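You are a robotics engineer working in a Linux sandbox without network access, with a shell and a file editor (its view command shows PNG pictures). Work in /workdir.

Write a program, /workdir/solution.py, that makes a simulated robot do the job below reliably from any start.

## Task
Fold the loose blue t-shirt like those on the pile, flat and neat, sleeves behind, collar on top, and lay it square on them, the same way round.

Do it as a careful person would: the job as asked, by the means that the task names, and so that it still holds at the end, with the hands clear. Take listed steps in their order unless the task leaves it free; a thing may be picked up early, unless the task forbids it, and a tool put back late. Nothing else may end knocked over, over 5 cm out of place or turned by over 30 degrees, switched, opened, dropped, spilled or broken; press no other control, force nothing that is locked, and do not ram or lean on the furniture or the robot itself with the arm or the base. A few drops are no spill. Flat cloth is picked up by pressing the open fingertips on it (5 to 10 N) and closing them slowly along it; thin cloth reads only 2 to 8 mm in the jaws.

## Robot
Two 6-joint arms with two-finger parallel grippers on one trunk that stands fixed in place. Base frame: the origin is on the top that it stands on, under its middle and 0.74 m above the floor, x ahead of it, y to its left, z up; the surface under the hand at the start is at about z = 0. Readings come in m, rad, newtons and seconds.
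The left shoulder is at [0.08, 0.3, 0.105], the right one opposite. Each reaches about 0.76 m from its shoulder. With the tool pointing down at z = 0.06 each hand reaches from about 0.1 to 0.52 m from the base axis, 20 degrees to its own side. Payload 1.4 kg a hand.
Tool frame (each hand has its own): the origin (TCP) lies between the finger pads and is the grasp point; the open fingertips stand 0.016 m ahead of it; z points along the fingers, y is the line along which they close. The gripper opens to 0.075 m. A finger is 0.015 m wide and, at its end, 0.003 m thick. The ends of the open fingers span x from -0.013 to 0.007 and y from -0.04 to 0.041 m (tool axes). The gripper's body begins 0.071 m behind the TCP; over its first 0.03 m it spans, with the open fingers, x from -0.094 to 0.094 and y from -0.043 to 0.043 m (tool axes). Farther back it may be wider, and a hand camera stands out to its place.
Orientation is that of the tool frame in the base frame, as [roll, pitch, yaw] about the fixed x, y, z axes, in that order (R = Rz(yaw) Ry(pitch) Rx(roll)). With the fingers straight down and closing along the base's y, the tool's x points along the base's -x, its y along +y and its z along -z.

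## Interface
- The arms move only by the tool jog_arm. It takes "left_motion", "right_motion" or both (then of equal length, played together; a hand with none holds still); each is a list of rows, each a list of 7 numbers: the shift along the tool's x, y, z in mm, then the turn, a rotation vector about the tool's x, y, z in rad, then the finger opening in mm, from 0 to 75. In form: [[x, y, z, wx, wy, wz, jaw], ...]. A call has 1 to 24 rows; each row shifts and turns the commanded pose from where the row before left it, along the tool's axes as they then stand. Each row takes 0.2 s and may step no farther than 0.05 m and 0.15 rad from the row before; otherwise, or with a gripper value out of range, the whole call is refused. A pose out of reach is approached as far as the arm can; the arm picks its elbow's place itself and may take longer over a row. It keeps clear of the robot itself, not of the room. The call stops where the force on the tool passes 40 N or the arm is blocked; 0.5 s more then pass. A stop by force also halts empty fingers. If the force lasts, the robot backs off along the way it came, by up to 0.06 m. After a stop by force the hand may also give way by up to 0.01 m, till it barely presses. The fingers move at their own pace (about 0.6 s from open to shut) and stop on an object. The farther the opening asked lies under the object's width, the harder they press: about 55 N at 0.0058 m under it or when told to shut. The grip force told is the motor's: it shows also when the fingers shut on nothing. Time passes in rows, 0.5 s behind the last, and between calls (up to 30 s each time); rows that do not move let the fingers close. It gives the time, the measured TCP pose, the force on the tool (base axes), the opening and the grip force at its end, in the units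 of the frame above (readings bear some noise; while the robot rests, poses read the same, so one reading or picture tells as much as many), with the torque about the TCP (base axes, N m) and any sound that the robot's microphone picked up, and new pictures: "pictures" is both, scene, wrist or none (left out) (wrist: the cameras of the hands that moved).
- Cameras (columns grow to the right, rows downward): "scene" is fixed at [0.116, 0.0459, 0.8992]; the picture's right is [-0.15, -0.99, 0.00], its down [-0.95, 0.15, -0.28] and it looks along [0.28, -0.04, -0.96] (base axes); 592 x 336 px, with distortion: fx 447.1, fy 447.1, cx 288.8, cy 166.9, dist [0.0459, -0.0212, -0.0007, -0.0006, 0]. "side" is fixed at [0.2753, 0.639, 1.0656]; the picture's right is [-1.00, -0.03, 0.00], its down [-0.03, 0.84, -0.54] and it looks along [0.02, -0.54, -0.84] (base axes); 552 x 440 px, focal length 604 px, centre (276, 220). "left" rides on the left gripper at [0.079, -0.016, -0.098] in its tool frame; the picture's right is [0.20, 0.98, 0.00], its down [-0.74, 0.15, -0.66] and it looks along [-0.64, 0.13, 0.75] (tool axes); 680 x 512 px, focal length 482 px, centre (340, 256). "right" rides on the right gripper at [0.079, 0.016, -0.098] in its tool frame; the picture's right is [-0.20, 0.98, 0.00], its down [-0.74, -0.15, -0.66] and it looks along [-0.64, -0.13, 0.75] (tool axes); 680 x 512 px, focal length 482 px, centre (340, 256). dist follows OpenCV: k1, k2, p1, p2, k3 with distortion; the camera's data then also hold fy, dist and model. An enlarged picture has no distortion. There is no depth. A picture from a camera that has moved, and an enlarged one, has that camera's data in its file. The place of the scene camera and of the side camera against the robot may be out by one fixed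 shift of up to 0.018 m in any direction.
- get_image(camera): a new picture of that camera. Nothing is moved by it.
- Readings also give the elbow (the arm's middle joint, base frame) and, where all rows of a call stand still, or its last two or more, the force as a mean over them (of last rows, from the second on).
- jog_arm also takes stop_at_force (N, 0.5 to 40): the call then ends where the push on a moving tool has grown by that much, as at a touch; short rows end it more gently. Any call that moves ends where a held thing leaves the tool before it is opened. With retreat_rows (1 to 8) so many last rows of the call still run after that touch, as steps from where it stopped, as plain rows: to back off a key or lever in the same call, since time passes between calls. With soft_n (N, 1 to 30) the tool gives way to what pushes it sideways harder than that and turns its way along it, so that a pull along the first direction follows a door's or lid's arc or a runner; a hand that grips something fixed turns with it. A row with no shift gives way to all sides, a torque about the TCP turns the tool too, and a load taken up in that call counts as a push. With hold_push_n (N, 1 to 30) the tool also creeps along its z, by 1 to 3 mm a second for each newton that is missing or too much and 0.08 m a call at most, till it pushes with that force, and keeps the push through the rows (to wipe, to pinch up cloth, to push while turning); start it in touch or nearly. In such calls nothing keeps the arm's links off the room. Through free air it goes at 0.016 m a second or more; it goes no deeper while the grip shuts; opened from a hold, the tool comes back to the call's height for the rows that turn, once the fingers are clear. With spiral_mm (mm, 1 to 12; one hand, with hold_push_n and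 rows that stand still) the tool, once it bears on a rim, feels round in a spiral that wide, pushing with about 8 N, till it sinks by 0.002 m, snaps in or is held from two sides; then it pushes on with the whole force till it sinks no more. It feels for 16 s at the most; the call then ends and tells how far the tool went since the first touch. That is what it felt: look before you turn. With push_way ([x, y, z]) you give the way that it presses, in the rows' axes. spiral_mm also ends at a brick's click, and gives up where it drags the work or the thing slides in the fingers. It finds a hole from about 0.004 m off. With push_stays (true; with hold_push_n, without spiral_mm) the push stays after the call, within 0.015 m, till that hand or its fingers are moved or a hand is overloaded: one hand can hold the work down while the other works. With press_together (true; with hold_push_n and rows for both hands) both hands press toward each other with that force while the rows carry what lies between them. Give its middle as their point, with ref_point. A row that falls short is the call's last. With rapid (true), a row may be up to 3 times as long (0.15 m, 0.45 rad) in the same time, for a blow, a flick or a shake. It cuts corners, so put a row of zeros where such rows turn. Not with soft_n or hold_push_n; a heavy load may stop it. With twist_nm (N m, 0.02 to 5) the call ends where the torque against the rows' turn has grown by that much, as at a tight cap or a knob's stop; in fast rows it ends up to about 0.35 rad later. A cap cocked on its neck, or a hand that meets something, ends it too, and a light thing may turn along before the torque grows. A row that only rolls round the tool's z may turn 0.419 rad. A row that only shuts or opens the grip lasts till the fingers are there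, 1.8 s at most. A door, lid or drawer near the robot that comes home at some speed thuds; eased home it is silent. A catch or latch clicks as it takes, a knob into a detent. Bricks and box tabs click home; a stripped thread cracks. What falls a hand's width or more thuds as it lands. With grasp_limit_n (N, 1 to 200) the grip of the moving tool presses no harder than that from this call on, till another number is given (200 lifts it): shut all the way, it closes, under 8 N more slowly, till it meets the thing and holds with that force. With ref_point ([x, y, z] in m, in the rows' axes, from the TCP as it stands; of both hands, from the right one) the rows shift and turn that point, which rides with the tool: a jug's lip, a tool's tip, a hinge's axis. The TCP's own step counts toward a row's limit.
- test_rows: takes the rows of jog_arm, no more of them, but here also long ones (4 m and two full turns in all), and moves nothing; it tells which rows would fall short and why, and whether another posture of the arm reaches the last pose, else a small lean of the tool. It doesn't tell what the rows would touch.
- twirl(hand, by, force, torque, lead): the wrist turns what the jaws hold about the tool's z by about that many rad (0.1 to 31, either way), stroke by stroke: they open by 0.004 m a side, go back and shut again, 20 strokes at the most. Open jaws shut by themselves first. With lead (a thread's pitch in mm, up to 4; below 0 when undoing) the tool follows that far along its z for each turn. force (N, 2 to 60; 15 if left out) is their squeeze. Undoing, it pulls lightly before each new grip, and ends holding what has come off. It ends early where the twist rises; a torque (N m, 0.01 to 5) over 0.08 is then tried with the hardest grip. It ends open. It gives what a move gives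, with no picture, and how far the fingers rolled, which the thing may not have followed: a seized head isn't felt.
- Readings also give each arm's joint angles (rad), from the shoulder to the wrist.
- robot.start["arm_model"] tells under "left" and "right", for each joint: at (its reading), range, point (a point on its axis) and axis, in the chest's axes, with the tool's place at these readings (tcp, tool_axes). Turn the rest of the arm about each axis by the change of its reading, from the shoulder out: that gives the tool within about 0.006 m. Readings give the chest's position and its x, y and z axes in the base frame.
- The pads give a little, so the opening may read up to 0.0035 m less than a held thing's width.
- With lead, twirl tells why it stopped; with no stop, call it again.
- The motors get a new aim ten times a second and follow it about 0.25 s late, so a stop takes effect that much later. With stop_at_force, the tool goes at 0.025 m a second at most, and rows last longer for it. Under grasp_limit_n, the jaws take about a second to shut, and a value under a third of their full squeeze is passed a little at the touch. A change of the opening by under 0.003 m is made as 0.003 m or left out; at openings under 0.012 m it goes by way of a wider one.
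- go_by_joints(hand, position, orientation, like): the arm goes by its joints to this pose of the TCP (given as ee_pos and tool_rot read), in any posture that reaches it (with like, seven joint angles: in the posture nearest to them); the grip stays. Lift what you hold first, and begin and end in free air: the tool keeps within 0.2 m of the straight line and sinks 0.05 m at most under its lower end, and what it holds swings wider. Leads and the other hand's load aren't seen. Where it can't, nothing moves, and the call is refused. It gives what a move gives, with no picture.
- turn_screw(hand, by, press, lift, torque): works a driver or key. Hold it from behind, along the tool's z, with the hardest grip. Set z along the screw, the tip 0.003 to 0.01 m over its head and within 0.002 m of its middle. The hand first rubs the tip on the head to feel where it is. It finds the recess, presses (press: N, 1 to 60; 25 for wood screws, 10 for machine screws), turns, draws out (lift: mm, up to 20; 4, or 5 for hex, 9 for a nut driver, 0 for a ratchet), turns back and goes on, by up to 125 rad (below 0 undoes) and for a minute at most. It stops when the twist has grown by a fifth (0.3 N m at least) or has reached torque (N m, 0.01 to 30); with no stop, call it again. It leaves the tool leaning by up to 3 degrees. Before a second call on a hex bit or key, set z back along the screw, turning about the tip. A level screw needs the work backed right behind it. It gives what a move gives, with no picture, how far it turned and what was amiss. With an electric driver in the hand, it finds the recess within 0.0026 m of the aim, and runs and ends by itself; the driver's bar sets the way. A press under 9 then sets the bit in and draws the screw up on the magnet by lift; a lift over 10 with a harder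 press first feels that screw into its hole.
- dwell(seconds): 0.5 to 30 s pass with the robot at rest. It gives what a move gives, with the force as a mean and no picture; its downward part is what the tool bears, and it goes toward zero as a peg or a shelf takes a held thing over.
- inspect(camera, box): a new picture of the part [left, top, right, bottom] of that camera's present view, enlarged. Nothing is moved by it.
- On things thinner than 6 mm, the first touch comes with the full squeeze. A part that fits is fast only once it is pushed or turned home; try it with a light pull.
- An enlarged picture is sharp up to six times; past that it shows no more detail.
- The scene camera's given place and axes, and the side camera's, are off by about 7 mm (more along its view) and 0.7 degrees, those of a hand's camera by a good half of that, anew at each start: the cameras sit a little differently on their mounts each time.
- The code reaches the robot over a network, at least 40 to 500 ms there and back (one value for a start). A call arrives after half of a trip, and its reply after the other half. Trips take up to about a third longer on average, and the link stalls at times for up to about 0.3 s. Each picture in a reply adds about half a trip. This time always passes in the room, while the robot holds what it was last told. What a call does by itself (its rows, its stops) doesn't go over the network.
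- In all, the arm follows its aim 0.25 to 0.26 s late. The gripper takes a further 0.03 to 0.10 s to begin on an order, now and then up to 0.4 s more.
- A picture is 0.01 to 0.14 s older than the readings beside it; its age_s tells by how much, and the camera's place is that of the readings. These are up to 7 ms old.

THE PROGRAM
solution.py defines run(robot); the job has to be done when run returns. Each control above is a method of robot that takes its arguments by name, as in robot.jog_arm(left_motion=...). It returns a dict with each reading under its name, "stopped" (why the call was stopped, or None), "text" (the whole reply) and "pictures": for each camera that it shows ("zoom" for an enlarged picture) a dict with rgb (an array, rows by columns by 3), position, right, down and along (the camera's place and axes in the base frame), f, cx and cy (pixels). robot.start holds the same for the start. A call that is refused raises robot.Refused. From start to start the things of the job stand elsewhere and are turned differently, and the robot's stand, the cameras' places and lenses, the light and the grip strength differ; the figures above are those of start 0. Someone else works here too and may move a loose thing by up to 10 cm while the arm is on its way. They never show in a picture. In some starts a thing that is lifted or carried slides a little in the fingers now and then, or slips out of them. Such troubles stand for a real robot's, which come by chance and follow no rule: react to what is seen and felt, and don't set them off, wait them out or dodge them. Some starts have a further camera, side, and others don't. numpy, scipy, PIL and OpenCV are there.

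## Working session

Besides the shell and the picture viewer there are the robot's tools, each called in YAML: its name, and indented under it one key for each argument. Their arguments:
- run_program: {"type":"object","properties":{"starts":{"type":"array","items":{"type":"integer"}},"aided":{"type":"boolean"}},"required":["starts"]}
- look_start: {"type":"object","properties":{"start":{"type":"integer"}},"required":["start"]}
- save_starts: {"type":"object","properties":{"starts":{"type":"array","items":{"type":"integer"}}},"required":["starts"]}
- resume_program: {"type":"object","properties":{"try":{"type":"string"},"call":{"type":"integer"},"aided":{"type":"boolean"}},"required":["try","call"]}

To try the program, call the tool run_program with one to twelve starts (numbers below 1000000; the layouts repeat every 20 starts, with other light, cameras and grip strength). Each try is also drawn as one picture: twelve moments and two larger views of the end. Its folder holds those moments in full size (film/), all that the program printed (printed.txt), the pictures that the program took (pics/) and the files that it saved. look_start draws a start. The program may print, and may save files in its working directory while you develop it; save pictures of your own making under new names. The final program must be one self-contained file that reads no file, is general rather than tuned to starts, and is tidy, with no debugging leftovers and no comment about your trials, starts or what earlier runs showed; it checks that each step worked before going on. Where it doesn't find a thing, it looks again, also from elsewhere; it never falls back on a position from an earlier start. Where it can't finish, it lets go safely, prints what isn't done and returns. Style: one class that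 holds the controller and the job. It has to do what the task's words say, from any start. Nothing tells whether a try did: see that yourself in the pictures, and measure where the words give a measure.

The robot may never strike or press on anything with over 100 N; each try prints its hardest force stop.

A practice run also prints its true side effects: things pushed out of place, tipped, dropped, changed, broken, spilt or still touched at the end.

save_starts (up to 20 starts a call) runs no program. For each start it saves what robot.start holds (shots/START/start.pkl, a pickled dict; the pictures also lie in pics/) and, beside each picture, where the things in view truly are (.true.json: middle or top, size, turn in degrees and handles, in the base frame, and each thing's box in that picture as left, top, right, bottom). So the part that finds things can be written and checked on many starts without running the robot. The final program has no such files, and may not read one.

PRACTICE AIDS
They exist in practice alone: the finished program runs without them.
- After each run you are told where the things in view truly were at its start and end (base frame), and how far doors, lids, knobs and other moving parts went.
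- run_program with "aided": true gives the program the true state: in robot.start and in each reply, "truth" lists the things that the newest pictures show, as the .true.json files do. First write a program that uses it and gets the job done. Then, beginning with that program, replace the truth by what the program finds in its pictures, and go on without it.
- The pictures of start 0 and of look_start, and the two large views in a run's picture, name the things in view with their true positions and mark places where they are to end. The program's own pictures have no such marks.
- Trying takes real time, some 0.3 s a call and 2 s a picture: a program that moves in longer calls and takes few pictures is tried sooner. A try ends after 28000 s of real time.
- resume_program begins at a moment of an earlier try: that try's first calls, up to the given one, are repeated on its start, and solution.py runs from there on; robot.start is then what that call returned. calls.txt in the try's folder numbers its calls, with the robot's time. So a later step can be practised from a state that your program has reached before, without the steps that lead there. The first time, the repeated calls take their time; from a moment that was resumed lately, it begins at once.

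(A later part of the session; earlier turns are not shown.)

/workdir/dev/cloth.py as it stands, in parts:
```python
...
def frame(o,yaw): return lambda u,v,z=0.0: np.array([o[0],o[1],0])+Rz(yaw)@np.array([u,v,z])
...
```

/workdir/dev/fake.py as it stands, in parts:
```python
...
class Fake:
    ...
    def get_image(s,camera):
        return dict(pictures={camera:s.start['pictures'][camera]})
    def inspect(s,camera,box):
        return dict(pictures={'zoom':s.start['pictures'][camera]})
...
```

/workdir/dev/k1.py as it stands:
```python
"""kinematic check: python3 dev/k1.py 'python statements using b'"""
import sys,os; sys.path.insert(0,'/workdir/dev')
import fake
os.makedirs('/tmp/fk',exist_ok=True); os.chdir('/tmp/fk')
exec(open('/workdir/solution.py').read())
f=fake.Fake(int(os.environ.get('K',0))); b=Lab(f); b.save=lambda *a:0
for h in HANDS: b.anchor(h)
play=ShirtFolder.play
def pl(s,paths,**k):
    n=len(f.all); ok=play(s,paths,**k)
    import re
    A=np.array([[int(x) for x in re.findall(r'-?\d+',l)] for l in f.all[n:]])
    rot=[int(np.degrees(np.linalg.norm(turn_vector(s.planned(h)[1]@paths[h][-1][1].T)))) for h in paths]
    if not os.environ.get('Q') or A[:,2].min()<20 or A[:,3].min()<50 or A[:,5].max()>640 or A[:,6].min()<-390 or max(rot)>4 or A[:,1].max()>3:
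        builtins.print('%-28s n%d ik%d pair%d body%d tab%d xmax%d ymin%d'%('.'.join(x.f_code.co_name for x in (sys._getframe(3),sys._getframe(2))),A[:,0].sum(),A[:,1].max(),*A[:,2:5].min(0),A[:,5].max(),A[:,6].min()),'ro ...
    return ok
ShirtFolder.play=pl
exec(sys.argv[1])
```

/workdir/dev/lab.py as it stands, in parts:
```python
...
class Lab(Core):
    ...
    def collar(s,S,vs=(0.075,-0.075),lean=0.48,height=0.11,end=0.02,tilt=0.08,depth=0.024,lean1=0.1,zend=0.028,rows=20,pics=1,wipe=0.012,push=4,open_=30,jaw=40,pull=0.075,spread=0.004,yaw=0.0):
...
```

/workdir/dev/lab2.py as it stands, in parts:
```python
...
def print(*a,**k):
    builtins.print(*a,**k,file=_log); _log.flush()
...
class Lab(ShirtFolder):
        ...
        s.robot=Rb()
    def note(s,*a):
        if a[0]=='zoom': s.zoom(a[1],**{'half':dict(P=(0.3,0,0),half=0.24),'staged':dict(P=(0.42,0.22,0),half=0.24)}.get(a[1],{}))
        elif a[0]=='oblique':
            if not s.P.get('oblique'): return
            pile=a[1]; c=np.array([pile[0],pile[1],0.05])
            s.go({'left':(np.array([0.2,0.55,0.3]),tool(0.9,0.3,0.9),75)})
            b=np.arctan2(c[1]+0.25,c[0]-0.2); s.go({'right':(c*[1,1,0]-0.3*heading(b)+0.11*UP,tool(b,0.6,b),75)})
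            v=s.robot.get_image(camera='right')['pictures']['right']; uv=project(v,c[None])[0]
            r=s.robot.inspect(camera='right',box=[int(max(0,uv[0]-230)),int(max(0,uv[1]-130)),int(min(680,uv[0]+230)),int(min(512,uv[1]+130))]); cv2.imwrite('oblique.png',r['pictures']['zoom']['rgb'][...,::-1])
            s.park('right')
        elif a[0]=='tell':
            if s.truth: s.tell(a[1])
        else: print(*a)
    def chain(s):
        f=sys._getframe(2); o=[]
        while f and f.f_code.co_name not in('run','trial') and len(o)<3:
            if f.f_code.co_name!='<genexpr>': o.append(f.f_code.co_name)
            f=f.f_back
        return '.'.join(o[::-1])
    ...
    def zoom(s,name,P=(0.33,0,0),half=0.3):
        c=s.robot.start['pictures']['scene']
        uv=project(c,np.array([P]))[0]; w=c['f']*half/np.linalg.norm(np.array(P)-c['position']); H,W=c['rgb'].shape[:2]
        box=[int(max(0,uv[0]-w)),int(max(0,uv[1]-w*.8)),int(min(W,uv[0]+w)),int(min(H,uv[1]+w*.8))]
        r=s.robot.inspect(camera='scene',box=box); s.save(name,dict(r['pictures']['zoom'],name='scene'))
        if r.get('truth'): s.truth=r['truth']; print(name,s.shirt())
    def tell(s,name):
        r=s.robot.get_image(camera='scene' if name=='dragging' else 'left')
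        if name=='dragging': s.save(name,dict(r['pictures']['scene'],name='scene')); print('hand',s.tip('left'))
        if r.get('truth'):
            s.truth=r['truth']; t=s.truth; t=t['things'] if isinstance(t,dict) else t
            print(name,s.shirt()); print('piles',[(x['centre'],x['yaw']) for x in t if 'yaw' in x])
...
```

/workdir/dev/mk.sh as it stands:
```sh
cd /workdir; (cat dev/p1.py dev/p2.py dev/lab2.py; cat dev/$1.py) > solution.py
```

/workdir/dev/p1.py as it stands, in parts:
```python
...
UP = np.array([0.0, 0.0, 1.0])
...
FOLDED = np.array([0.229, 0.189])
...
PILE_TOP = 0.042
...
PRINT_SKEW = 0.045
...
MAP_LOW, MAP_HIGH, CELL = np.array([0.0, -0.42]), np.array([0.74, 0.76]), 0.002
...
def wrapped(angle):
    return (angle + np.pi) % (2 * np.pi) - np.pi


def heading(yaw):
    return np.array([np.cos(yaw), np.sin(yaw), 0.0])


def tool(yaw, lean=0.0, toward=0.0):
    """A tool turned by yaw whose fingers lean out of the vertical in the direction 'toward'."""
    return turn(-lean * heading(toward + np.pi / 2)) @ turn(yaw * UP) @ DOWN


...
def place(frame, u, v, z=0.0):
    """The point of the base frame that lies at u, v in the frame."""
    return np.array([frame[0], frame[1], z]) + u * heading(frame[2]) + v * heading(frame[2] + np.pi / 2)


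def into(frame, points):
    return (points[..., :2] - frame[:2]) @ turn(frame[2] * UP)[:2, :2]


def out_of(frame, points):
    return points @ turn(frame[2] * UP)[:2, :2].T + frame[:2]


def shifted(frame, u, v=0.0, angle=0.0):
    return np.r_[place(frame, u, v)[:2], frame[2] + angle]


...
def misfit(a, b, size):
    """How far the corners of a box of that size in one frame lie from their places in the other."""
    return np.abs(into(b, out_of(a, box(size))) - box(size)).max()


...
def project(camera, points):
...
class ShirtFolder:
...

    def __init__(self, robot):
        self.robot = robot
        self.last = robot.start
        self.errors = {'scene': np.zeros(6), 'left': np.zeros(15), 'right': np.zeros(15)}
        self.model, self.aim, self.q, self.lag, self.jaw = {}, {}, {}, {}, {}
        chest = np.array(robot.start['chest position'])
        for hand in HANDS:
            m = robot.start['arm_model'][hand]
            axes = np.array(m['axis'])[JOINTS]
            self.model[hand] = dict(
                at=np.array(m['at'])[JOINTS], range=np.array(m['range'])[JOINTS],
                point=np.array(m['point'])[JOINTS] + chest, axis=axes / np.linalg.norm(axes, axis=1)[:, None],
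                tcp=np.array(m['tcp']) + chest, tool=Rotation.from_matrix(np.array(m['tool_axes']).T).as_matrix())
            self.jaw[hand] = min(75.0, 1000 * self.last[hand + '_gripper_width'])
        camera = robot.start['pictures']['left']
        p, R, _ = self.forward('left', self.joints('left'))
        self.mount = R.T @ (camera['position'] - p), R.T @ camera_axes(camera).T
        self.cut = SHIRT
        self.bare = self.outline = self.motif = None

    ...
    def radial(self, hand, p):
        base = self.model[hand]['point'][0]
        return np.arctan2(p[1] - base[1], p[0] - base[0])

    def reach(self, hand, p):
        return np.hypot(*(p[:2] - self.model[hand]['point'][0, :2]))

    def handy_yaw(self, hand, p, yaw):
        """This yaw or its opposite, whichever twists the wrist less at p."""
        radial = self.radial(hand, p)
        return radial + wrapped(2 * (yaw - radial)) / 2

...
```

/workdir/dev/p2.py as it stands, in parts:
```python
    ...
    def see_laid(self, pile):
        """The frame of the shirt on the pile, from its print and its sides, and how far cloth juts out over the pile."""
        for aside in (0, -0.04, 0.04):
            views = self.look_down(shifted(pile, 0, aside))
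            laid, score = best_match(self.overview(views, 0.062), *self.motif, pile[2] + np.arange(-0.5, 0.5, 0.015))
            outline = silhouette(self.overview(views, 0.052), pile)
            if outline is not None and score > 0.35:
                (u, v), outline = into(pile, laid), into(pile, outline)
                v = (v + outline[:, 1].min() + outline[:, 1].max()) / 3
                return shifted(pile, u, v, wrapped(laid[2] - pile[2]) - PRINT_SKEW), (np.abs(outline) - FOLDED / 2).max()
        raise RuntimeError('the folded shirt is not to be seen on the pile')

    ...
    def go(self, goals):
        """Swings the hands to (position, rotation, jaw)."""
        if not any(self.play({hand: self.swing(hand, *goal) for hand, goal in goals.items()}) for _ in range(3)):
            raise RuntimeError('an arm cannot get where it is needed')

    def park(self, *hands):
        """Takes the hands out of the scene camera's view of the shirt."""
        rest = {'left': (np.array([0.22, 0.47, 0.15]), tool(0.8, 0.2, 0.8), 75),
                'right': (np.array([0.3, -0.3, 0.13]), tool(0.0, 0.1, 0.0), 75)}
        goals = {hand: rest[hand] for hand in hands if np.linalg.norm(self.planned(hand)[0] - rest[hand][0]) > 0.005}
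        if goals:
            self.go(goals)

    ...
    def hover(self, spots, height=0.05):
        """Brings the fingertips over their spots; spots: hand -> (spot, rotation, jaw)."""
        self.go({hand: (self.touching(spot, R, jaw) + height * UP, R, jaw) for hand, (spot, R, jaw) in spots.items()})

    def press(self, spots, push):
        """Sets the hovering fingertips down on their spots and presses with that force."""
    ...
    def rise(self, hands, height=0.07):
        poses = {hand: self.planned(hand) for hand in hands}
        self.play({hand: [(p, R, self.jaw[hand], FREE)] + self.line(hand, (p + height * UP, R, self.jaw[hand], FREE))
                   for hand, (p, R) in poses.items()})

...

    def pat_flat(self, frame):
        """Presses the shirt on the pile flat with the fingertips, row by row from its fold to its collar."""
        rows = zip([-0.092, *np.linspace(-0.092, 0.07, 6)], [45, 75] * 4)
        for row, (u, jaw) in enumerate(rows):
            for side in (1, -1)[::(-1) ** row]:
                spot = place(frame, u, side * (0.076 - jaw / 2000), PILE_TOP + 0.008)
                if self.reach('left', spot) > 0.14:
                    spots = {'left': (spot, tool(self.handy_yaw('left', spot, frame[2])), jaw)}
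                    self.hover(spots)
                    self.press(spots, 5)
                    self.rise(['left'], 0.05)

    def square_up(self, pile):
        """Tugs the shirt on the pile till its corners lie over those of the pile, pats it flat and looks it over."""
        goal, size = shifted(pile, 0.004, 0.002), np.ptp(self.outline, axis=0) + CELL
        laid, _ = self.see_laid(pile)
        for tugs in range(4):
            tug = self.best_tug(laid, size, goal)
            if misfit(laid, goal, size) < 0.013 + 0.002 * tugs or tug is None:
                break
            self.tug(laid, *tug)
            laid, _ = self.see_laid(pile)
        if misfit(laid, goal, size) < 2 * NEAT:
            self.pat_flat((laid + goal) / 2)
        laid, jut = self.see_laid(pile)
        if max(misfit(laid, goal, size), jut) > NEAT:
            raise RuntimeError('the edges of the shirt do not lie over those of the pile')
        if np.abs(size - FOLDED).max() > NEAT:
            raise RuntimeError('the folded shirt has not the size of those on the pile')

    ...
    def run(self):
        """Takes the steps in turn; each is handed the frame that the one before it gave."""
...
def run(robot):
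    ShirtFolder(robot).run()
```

```bash
cd /workdir; python3 - <<'E'
p=open('dev/p2.py').read()
p=p.replace('''"""The frame of the shirt on the pile, from its print and its sides, and how far cloth juts out over the pile."""''','''"""The frame of the shirt on the pile, from its print and sides, and how far cloth juts out over the pile."""''')
p=p.replace('''                return shifted(pile, u, v, wrapped(laid[2] - pile[2]) - PRINT_SKEW), (np.abs(outline) - FOLDED / 2).max()
''','''                skew = wrapped(laid[2] - pile[2]) - PRINT_SKEW
                return shifted(pile, u, v, skew), (np.abs(outline) - FOLDED / 2).max()
''')
open('dev/p2.py','w').write(p)
p=open('dev/lab2.py').read()
a=p.index("    P=dict("); b=p.index("    def __init__")
p=p[:a]+"    oblique=False\n"+p[b:]
a=p.index("    def note(s"); b=p.index("    def chain(s)")
p=p[:a]+'''    def side_view(s,pile,name):
        c=np.array([pile[0],pile[1],0.06])
        s.go({'left':(np.array([0.1,0.56,0.27]),tool(1.5,0.4,1.5),75)})
        a=np.arctan2(c[1]+0.25,c[0]-0.2); s.go({'right':(c*[1,1,0]-0.33*heading(a)+0.13*UP,tool(a,0.62,a),75)})
        v=s.robot.get_image(camera='right')['pictures']['right']; uv=project(v,c[None])[0]
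        r=s.robot.inspect(camera='right',box=[int(max(0,uv[0]-230)),int(max(0,uv[1]-110)),int(min(680,uv[0]+230)),int(min(512,uv[1]+110))]); cv2.imwrite('ob_%s.png'%name,r['pictures']['zoom']['rgb'][::-1,::-1,::-1])
        s.park('right')
    def match_shirt(s,*a):
        r=super().match_shirt(*a); print('shirt',r[0],round(r[2],2)); return r
    def undisturbed(s):
        r=super().undisturbed()
        if not r: print('strayed')
        return r
    def fit_cameras(s,*a):
        r=super().fit_cameras(*a); print('cal',np.array(r)); return r
    def see_folded(s,*a):
        r=super().see_folded(*a); print('folded',*((r[0],np.ptp(r[1],axis=0)+CELL) if r else ['none'])); return r
    def see_laid(s,pile):
        laid,jut=super().see_laid(pile); size=np.ptp(s.outline,axis=0)+CELL
        print('onpile',into(pile,laid),round(laid[2]-pile[2],2)); print('off',round(misfit(laid,shifted(pile,0.004,0.002),size),3),round(jut,3))
        if s.truth: s.tell('laid')
        return laid,jut
    def tug(s,*a): print('tug',*a[1:]); super().tug(*a)
    def fold_half(s,*a):
        s.zoom('sides'); r=super().fold_half(*a); s.zoom('half',P=(0.3,0,0),half=0.24); return r
    def drag(s,*a):
        s.zoom('staged',P=(0.42,0.22,0),half=0.24); return super().drag(*a)
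    def pat_flat(s,frame):
        if s.oblique: s.side_view(frame,'0')
        super().pat_flat(frame)
        if s.oblique: s.side_view(frame,'1')
'''+p[b:]
open('dev/lab2.py','w').write(p)
E
cat > dev/e28.py <<'E'
def trial(robot):
    b=Lab(robot); b.oblique=True
    b.run()
E
sh dev/mk.sh e28;  cat dev/p1.py dev/p2.py | awk 'length>120{print NR": "length}'
Q=1 python3 dev/k1.py "
b.park('right')
for k,p in enumerate(np.r_[np.load('/workdir/dev/piles.npy'),[[0.22,0.36,0.5],[0.22,0.36,-0.5],[0.34,0.55,0.56]]]):
    builtins.print(k,p); b.look_down(p); n=len(f.all); b.pat_flat(p); builtins.print('  calls',len(f.all)-n); b.look_down(p); b.withdraw()
"
```

```text
0 [0.236 0.496 0.489]
go.<genexpr>                 n3 ik0 pair479 body26 tab184 xmax314 ymin222 rot [0]
pat_flat.press               n11 ik0 pair481 body15 tab125 xmax319 ymin224 rot [0]
pat_flat.rise                n4 ik0 pair479 body15 tab130 xmax318 ymin222 rot [0]
go.<genexpr>                 n1 ik0 pair482 body43 tab189 xmax307 ymin226 rot [0]
pat_flat.press               n11 ik0 pair482 body25 tab125 xmax306 ymin226 rot [0]
pat_flat.rise                n4 ik0 pair478 body25 tab130 xmax305 ymin221 rot [0]
go.<genexpr>                 n3 ik0 pair498 body44 tab184 xmax344 ymin243 rot [0]
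pat_flat.press               n11 ik0 pair500 body40 tab124 xmax349 ymin245 rot [0]
pat_flat.rise                n4 ik0 pair498 body40 tab129 xmax348 ymin243 rot [0]
  calls 43
1 [0.235 0.492 0.105]
  calls 43
2 [0.255 0.529 0.489]
pat_flat.press               n11 ik0 pair501 body47 tab124 xmax335 ymin246 rot [0]
pat_flat.rise                n4 ik0 pair499 body47 tab129 xmax334 ymin244 rot [0]
  calls 43
3 [0.277 0.518 0.087]
  calls 43
4 [ 0.317  0.372 -0.436]
  calls 43
5 [0.241 0.469 0.279]
go.<genexpr>                 n3 ik0 pair471 body25 tab184 xmax307 ymin214 rot [0]
pat_flat.press               n11 ik0 pair472 body11 tab126 xmax313 ymin214 rot [0]
pat_flat.rise                n4 ik0 pair471 body12 tab130 xmax312 ymin214 rot [0]
go.<genexpr>                 n1 ik0 pair472 body47 tab188 xmax305 ymin216 rot [0]
pat_flat.press               n11 ik0 pair473 body26 tab126 xmax303 ymin216 rot [0]
pat_flat.rise                n4 ik0 pair469 body27 tab130 xmax302 ymin212 rot [0]
go.<genexpr>                 n3 ik0 pair489 body38 tab184 xmax341 ymin233 rot [0]
pat_flat.press               n11 ik0 pair490 body29 tab125 xmax346 ymin234 rot [0]
pat_flat.rise                n4 ik0 pair489 body30 tab129 xmax345 ymin233 rot [0]
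  calls 43
6 [ 0.297  0.416 -0.244]
  calls 43
7 [0.24  0.534 0.506]
go.<genexpr>                 n3 ik0 pair493 body49 tab184 xmax314 ymin238 rot [0]
pat_flat.press               n11 ik0 pair496 body44 tab124 xmax318 ymin241 rot [0]
pat_flat.rise                n4 ik0 pair493 body44 tab129 xmax318 ymin238 rot [0]
  calls 43
8 [ 0.241  0.47  -0.105]
  calls 43
9 [0.313 0.448 0.052]
pat_flat.press               n11 ik0 pair500 body46 tab124 xmax379 ymin245 rot [0]
pat_flat.rise                n4 ik0 pair499 body47 tab129 xmax378 ymin244 rot [0]
  calls 43
10 [ 0.27   0.468 -0.559]
  calls 43
11 [0.28  0.39  0.262]
go.<genexpr>                 n23 ik0 pair403 body31 tab179 xmax320 ymin144 rot [0]
pat_flat.press               n11 ik0 pair484 body39 tab125 xmax320 ymin228 rot [0]
pat_flat.rise                n4 ik0 pair480 body40 tab130 xmax319 ymin224 rot [0]
go.<genexpr>                 n3 ik0 pair485 body17 tab184 xmax357 ymin229 rot [0]
pat_flat.press               n11 ik0 pair504 body3 tab125 xmax364 ymin246 rot [0]
pat_flat.rise                n4 ik0 pair504 body3 tab130 xmax363 ymin246 rot [0]
go.<genexpr>                 n1 ik0 pair498 body17 tab190 xmax353 ymin240 rot [0]
pat_flat.press               n11 ik0 pair498 body-2 tab125 xmax358 ymin240 rot [0]
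pat_flat.rise                n4 ik0 pair498 body-1 tab130 xmax357 ymin240 rot [0]
go.<genexpr>                 n3 ik0 pair483 body26 tab186 xmax354 ymin226 rot [0]
pat_flat.press               n11 ik0 pair483 body28 tab125 xmax325 ymin227 rot [0]
pat_flat.rise                n4 ik0 pair479 body29 tab130 xmax324 ymin223 rot [0]
go.<genexpr>                 n3 ik0 pair499 body35 tab184 xmax388 ymin244 rot [0]
pat_flat.press               n11 ik0 pair506 body28 tab124 xmax395 ymin250 rot [0]
pat_flat.rise                n4 ik0 pair506 body28 tab130 xmax394 ymin250 rot [0]
  calls 42
12 [0.327 0.524 0.524]
pat_flat.rise                n4 ik0 pair510 body125 tab134 xmax486 ymin255 rot [6]
pat_flat.rise                n4 ik0 pair510 body120 tab137 xmax559 ymin255 rot [6]
  calls 42
13 [0.224 0.483 0.017]
  calls 43
14 [0.259 0.358 0.244]
go.<genexpr>                 n23 ik0 pair373 body26 tab180 xmax337 ymin108 rot [0]
pat_flat.press               n11 ik0 pair487 body26 tab125 xmax337 ymin230 rot [0]
pat_flat.rise                n4 ik0 pair484 body27 tab130 xmax336 ymin227 rot [0]
go.<genexpr>                 n3 ik0 pair492 body21 tab184 xmax367 ymin235 rot [0]
pat_flat.press               n11 ik0 pair510 body15 tab125 xmax374 ymin251 rot [0]
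pat_flat.rise                n4 ik0 pair510 body16 tab130 xmax373 ymin251 rot [0]
go.<genexpr>                 n1 ik0 pair508 body48 tab185 xmax404 ymin252 rot [0]
pat_flat.press               n11 ik0 pair508 body31 tab124 xmax401 ymin252 rot [0]
pat_flat.rise                n4 ik0 pair507 body31 tab129 xmax400 ymin251 rot [0]
go.<genexpr>                 n3 ik0 pair501 body43 tab189 xmax395 ymin246 rot [0]
pat_flat.press               n11 ik0 pair502 body39 tab124 xmax374 ymin246 rot [0]
pat_flat.rise                n4 ik0 pair499 body39 tab129 xmax373 ymin243 rot [0]
  calls 30
15 [0.243 0.469 0.332]
go.<genexpr>                 n3 ik0 pair474 body21 tab184 xmax314 ymin217 rot [0]
pat_flat.press               n11 ik0 pair475 body7 tab126 xmax319 ymin218 rot [0]
pat_flat.rise                n4 ik0 pair474 body8 tab130 xmax319 ymin217 rot [0]
go.<genexpr>                 n1 ik0 pair475 body41 tab189 xmax311 ymin219 rot [0]
pat_flat.press               n11 ik0 pair475 body20 tab126 xmax309 ymin219 rot [0]
pat_flat.rise                n4 ik0 pair471 body21 tab130 xmax308 ymin215 rot [0]
go.<genexpr>                 n3 ik0 pair491 body37 tab184 xmax346 ymin235 rot [0]
pat_flat.press               n11 ik0 pair492 body28 tab125 xmax352 ymin237 rot [0]
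pat_flat.rise                n4 ik0 pair491 body29 tab129 xmax351 ymin235 rot [0]
  calls 43
16 [ 0.276  0.437 -0.506]
  calls 43
17 [ 0.28   0.474 -0.035]
  calls 43
18 [0.237 0.521 0.227]
  calls 43
19 [ 0.256  0.432 -0.017]
go.<genexpr>                 n3 ik0 pair471 body44 tab184 xmax307 ymin212 rot [0]
pat_flat.press               n11 ik0 pair471 body34 tab126 xmax312 ymin212 rot [0]
pat_flat.rise                n4 ik0 pair471 body35 tab130 xmax312 ymin212 rot [0]
go.<genexpr>                 n3 ik0 pair488 body41 tab184 xmax346 ymin231 rot [0]
pat_flat.press               n11 ik0 pair489 body30 tab126 xmax350 ymin232 rot [0]
pat_flat.rise                n4 ik0 pair488 body31 tab130 xmax349 ymin231 rot [0]
  calls 40
20 [0.22 0.36 0.5 ]
go.<genexpr>                 n15 ik0 pair309 body33 tab227 xmax235 ymin47 rot [0]
go.<genexpr>                 n1 ik0 pair309 body33 tab227 xmax235 ymin47 rot [0]
go.<genexpr>                 n21 ik0 pair322 body34 tab180 xmax370 ymin58 rot [0]
pat_flat.press               n11 ik0 pair503 body18 tab125 xmax369 ymin246 rot [0]
pat_flat.rise                n4 ik0 pair503 body19 tab130 xmax368 ymin245 rot [0]
go.<genexpr>                 n3 ik0 pair475 body14 tab184 xmax350 ymin217 rot [0]
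pat_flat.press               n11 ik0 pair475 body-1 tab126 xmax319 ymin217 rot [0]
pat_flat.rise                n4 ik0 pair475 body0 tab130 xmax318 ymin217 rot [0]
go.<genexpr>                 n1 ik0 pair493 body47 tab186 xmax340 ymin238 rot [0]
pat_flat.press               n11 ik0 pair494 body29 tab124 xmax337 ymin238 rot [0]
pat_flat.rise                n4 ik0 pair490 body29 tab129 xmax337 ymin234 rot [0]
go.<genexpr>                 n3 ik0 pair499 body43 tab186 xmax408 ymin244 rot [0]
  calls 24
go.<genexpr>                 n22 ik0 pair309 body33 tab194 xmax447 ymin47 rot [0]
go.<genexpr>                 n1 ik0 pair309 body33 tab224 xmax234 ymin47 rot [0]
go.<genexpr>                 n16 ik0 pair314 body36 tab233 xmax429 ymin-345 rot [0, 0]
21 [ 0.22  0.36 -0.5 ]
go.<genexpr>                 n15 ik0 pair309 body33 tab227 xmax235 ymin47 rot [0]
go.<genexpr>                 n1 ik0 pair309 body33 tab227 xmax235 ymin47 rot [0]
go.<genexpr>                 n28 ik0 pair313 body29 tab180 xmax301 ymin52 rot [0]
pat_flat.press               n11 ik0 pair493 body43 tab125 xmax390 ymin234 rot [0]
pat_flat.rise                n4 ik0 pair490 body44 tab129 xmax389 ymin235 rot [0]
  calls 28
go.<genexpr>                 n28 ik0 pair309 body33 tab192 xmax404 ymin47 rot [0]
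go.<genexpr>                 n1 ik0 pair309 body33 tab224 xmax234 ymin47 rot [0]
go.<genexpr>                 n16 ik0 pair314 body36 tab226 xmax433 ymin-349 rot [0, 0]
22 [0.34 0.55 0.56]
pat_flat.rise                n4 ik0 pair510 body120 tab128 xmax529 ymin255 rot [6]
pat_flat.rise                n4 ik0 pair510 body124 tab137 xmax477 ymin255 rot [6]
pat_flat.press               n11 ik0 pair510 body125 tab115 xmax488 ymin255 rot [5]
pat_flat.rise                n4 ik0 pair510 body125 tab127 xmax485 ymin255 rot [6]
pat_flat.rise                n4 ik0 pair510 body120 tab131 xmax561 ymin255 rot [6]
  calls 42
```

```bash
cd /workdir; python3 - <<'E'
p=open('dev/p2.py').read()
a=p.index("    def pat_flat"); b=p.index("    def square_up")
p=p[:a]+'''    def pat_flat(self, frame):
        """Presses the shirt on the pile flat with the fingertips, row by row from its fold to its collar.

        One fingertip comes down on each point, and the other farther in, on the side that keeps the camera off the arm.
        """
        points = [(-0.092, v) for v in np.linspace(-0.076, 0.076, 5)]
        points += [(u, v) for u in np.linspace(-0.052, 0.068, 4) for v in (0.076, 0.025, -0.076)]
        for point in np.array(points):
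            bearing = self.radial('left', out_of(frame, point)) - frame[2]
            across = int(abs(np.tan(bearing)) > 1)
            point[across] -= np.copysign(0.025, point[across])
            spot = place(frame, *point, PILE_TOP + 0.008)
            if self.reach('left', spot) > 0.14:
                spots = {'left': (spot, tool(self.handy_yaw('left', spot, frame[2] + (1 - across) * np.pi / 2)), 50)}
                self.hover(spots)
                self.press(spots, 5)
                self.rise(['left'], 0.05)

'''+p[b:]
open('dev/p2.py','w').write(p)
E
sh dev/mk.sh e28; sed -i 's/A\[:,3\].min()<50/A[:,3].min()<int(os.environ.get("B",50))/; s/max(rot)>4/max(rot)>int(os.environ.get("R",4))/' dev/k1.py
R=8 B=35 Q=1 python3 dev/k1.py "
b.park('right')
for k,p in enumerate(np.r_[np.load('/workdir/dev/piles.npy'),[[0.23,0.36,0.5],[0.25,0.36,-0.5],[0.34,0.55,0.56]]]):
    b.look_down(p); n=len(f.all); b.pat_flat(p); builtins.print(k,p,'  calls',len(f.all)-n); b.look_down(p); b.withdraw()
"; sed -n 1,60p dev/caps.py
```

```text
0 [0.236 0.496 0.489]   calls 51
go.<genexpr>                 n14 ik0 pair465 body31 tab186 xmax276 ymin209 rot [0]
1 [0.235 0.492 0.105]   calls 51
2 [0.255 0.529 0.489]   calls 51
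3 [0.277 0.518 0.087]   calls 51
4 [ 0.317  0.372 -0.436]   calls 51
go.<genexpr>                 n14 ik0 pair477 body30 tab184 xmax274 ymin222 rot [0]
5 [0.241 0.469 0.279]   calls 51
go.<genexpr>                 n14 ik0 pair484 body34 tab186 xmax356 ymin227 rot [0]
6 [ 0.297  0.416 -0.244]   calls 51
7 [0.24  0.534 0.506]   calls 51
go.<genexpr>                 n29 ik0 pair402 body21 tab180 xmax283 ymin146 rot [0]
8 [ 0.241  0.47  -0.105]   calls 52
9 [0.313 0.448 0.052]   calls 51
10 [ 0.27   0.468 -0.559]   calls 52
go.<genexpr>                 n42 ik0 pair404 body30 tab180 xmax364 ymin145 rot [0]
go.<genexpr>                 n29 ik0 pair471 body18 tab186 xmax355 ymin214 rot [0]
11 [0.28  0.39  0.262]   calls 60
12 [0.327 0.524 0.524]   calls 60
go.<genexpr>                 n29 ik0 pair398 body19 tab180 xmax268 ymin142 rot [0]
go.<genexpr>                 n14 ik0 pair473 body33 tab184 xmax301 ymin217 rot [0]
13 [0.224 0.483 0.017]   calls 52
go.<genexpr>                 n42 ik0 pair375 body20 tab180 xmax339 ymin109 rot [0]
go.<genexpr>                 n29 ik0 pair454 body-6 tab182 xmax326 ymin190 rot [0]
go.<genexpr>                 n29 ik0 pair431 body33 tab186 xmax388 ymin172 rot [0]
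14 [0.259 0.358 0.244]   calls 60
go.<genexpr>                 n14 ik0 pair476 body31 tab184 xmax277 ymin221 rot [0]
15 [0.243 0.469 0.332]   calls 51
go.<genexpr>                 n27 ik0 pair417 body33 tab180 xmax311 ymin160 rot [0]
16 [ 0.276  0.437 -0.506]   calls 52
17 [ 0.28   0.474 -0.035]   calls 51
18 [0.237 0.521 0.227]   calls 51
go.<genexpr>                 n14 ik0 pair464 body12 tab184 xmax305 ymin207 rot [0]
go.<genexpr>                 n14 ik0 pair482 body31 tab184 xmax345 ymin225 rot [0]
19 [ 0.256  0.432 -0.017]   calls 48
go.<genexpr>                 n28 ik0 pair445 body2 tab183 xmax324 ymin188 rot [0]
go.<genexpr>                 n28 ik0 pair458 body34 tab192 xmax385 ymin196 rot [0]
go.<genexpr>                 n29 ik0 pair475 body23 tab184 xmax359 ymin219 rot [0]
go.<genexpr>                 n29 ik0 pair467 body18 tab184 xmax350 ymin212 rot [0]
20 [0.23 0.36 0.5 ]   calls 43
go.<genexpr>                 n29 ik0 pair361 body21 tab180 xmax320 ymin96 rot [0]
go.<genexpr>                 n14 ik0 pair465 body25 tab184 xmax386 ymin196 rot [0]
21 [ 0.25  0.36 -0.5 ]   calls 40
22 [0.34 0.55 0.56]   calls 60
import sys; sys.path.insert(0,'/workdir/dev')
from base import *
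def frames(K,q):
    """link frames (origin, R) : x along link / outward, y joint axis"""
    p,T,P,A=K.fk(q,True)
    def fr(o,x,y):
        x=x/np.linalg.norm(x); y=y-x*(y@x); y/=np.linalg.norm(y); return np.c_[x,y,np.cross(x,y),o]
    ay=A[1]
    out=np.cross(ay,[0,0,1.0])
    f0=fr(np.r_[P[0][:2],0],out,ay)
    f1=fr(P[1],P[2]-P[1],ay); f2=fr(P[2],P[3]-P[2],ay)
    a6=A[4]*K.sg
    f3=fr(P[3],a6,ay)
    f5=np.c_[T,p]
    return np.array([f0,f1,f2,f3,f5])
# link, a(3), b(3), r
C0=np.array([
 [0, 0,0,0.0, 0.02,0,0.10, 0.045],
 [1, 0,0,0, 0.264,0,0, 0.04],
 [2, 0,0,0, 0.06,0,0.05, 0.045],
 [2, 0.06,0,0.045, 0.25,0,0, 0.035],
 [3, 0,0,0, 0.04,0,-0.02, 0.035],
 [3, 0.04,0,-0.07, 0.08,0,-0.07, 0.035],
 [4, -0.045,0,-0.17, -0.045,0,-0.09, 0.035],
 [4, -0.06,0,-0.08, -0.02,0,-0.08, 0.045],
 [4, -0.02,0,-0.13, 0.079,0,-0.098, 0.02],
 [4, -0.03,0,-0.05, 0,0,0.0, 0.025]])
POLE0=np.array([[0,0,0.0, 0,0,0.04, 0.05],[0,0,0.05,-0.05,0,0.6,0.025]])
def segs(F,C):
    L=F[...,C[:,0].astype(int),:,:]
    a=np.einsum('...kij,kj->...ki',L[...,:3],C[:,1:4])+L[...,3]
    b=np.einsum('...kij,kj->...ki',L[...,:3],C[:,4:7])+L[...,3]
    return a,b
def segdist(a,b,c,d):
    u=b-a;v=d-c;w=a-c
    A=(u*u).sum(-1)+1e-12;B=(u*v).sum(-1);C=(v*v).sum(-1)+1e-12;D=(u*w).sum(-1);E=(v*w).sum(-1)
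    s=np.clip((B*E-C*D)/(A*C-B*B+1e-14),0,1); t=np.clip((B*s+E)/C,0,1); s=np.clip((B*t-D)/A,0,1)
    return np.linalg.norm(w+u*s[...,None]-v*t[...,None],axis=-1)
def pair(FL,FR,C):
    a,b=segs(FL,C); c,d=segs(FR,C)
    return segdist(a[...,:,None,:],b[...,:,None,:],c[...,None,:,:],d[...,None,:,:])-C[:,7][:,None]-C[:,7][None]
def body(F,C,Pl):
    a,b=segs(F,C)
    d1=segdist(a[...,1:,None,:],b[...,1:,None,:],Pl[:,:3],Pl[:,3:6])-C[1:,7][:,None]-Pl[:,6]
    d2=segdist(a[...,4:,None,:],b[...,4:,None,:],a[...,None,:2,:],b[...,None,:2,:])-C[4:,7][:,None]-C[:2,7]
    return np.minimum(d1.min((-1,-2)),d2.min((-1,-2)))
def kins(m):
    K={h:Kin(m[h],np.array([0,0,0.105])) for h in ('left','right')}
    K['left'].sg=1; K['right'].sg=-1
    return K
```

```bash
cd /workdir; python3 - <<'E'
p=open('dev/p2.py').read()
a=p.index("    def pat_flat"); b=p.index("    def square_up")
p=p[:a]+'''    def pat_flat(self, frame):
        """Presses the shirt on the pile flat with the fingertips, row by row from its fold to its collar."""
        limits = FOLDED / 2 - 0.02
        points = [(-limits[0], v) for v in np.linspace(-1, 1, 5) * limits[1]]
        points += [(u, v) for u in np.linspace(-0.052, 0.068, 4) for v in (limits[1], 0, -limits[1])]
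        for point in np.array(points):
            # The hand stands sideways, which keeps its camera off the arm.
            yaw = self.radial('left', out_of(frame, point)) + SG * 1.4
            room = limits - 0.02 * np.abs(heading(yaw + np.pi / 2 - frame[2])[:2])
            spot = place(frame, *np.clip(point, -room, room), PILE_TOP + 0.008)
            if self.reach('left', spot) > 0.13:
                spots = {'left': (spot, tool(yaw), 40)}
                self.hover(spots)
                self.press(spots, 5)
                self.rise(['left'], 0.05)

'''+p[b:]
open('dev/p2.py','w').write(p)
E
sh dev/mk.sh e28
for sg in 1 -1; do echo SG $sg; R=8 B=35 Q=1 python3 dev/k1.py "
SG=$sg
b.park('right')
for k,p in enumerate(np.r_[np.load('/workdir/dev/piles.npy'),[[0.23,0.36,0.5],[0.25,0.36,-0.5],[0.34,0.55,0.56]]]):
    b.look_down(p); n=len(f.all); b.pat_flat(p); builtins.print(k,len(f.all)-n,end=' | '); b.look_down(p); b.withdraw()
" > /tmp/sg$sg.txt & done; wait; cat /tmp/sg1.txt; echo; echo; cat /tmp/sg-1.txt
```

```text
SG 1
SG -1
0 51 | 1 51 | 2 51 | 3 51 | 4 51 | 5 51 | 6 51 | 7 51 | 8 51 | 9 51 | 10 51 | 11 51 | 12 51 | 13 51 | pat_flat.press               n11 ik0 pair474 body34 tab122 xmax315 ymin205 rot [0]
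pat_flat.press               n11 ik0 pair457 body32 tab122 xmax284 ymin194 rot [0]
14 51 | 15 51 | 16 51 | 17 51 | 18 51 | 19 51 | pat_flat.press               n11 ik0 pair416 body32 tab122 xmax222 ymin157 rot [0]
20 33 | 21 42 | 22 51 | 

go.<genexpr>                 n44 ik0 pair420 body29 tab180 xmax345 ymin164 rot [0]
0 52 | go.<genexpr>                 n43 ik0 pair412 body27 tab180 xmax299 ymin155 rot [0]
1 52 | 2 52 | 3 52 | go.<genexpr>                 n44 ik0 pair444 body27 tab180 xmax355 ymin186 rot [0]
4 52 | go.<genexpr>                 n44 ik0 pair400 body22 tab180 xmax329 ymin144 rot [0]
5 52 | go.<genexpr>                 n44 ik0 pair430 body30 tab180 xmax345 ymin173 rot [0]
6 52 | 7 52 | go.<genexpr>                 n33 ik0 pair401 body19 tab180 xmax288 ymin143 rot [0]
8 52 | 9 52 | 10 52 | go.<genexpr>                 n40 ik0 pair403 body26 tab180 xmax349 ymin144 rot [0]
11 52 | 12 52 | go.<genexpr>                 n34 ik0 pair394 body17 tab179 xmax275 ymin136 rot [0]
13 52 | go.<genexpr>                 n36 ik0 pair375 body13 tab180 xmax302 ymin109 rot [0]
pat_flat.press               n11 ik0 pair464 body34 tab122 xmax317 ymin198 rot [0]
pat_flat.press               n11 ik0 pair510 body32 tab122 xmax324 ymin240 rot [0]
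14 52 | go.<genexpr>                 n44 ik0 pair402 body24 tab180 xmax336 ymin146 rot [0]
15 52 | go.<genexpr>                 n27 ik0 pair416 body32 tab180 xmax307 ymin160 rot [0]
16 52 | 17 52 | 18 52 | go.<genexpr>                 n46 ik0 pair388 body14 tab179 xmax315 ymin131 rot [0]
19 52 | go.<genexpr>                 n35 ik0 pair326 body8 tab176 xmax277 ymin63 rot [0]
pat_flat.press               n11 ik0 pair410 body30 tab122 xmax286 ymin148 rot [0]
pat_flat.rise                n4 ik0 pair411 body33 tab129 xmax285 ymin148 rot [3]
pat_flat.press               n11 ik0 pair470 body32 tab123 xmax298 ymin206 rot [0]
20 37 | go.<genexpr>                 n28 ik0 pair361 body16 tab180 xmax313 ymin96 rot [0]
21 43 | 22 52 | 
```

```bash
cd /workdir; sed -i 's/ + SG \* 1.4/ + 1.4/' dev/p2.py; sh dev/mk.sh e28; python3 -m py_compile solution.py; grep -n "SG" solution.py
```

```text
(no output)
```

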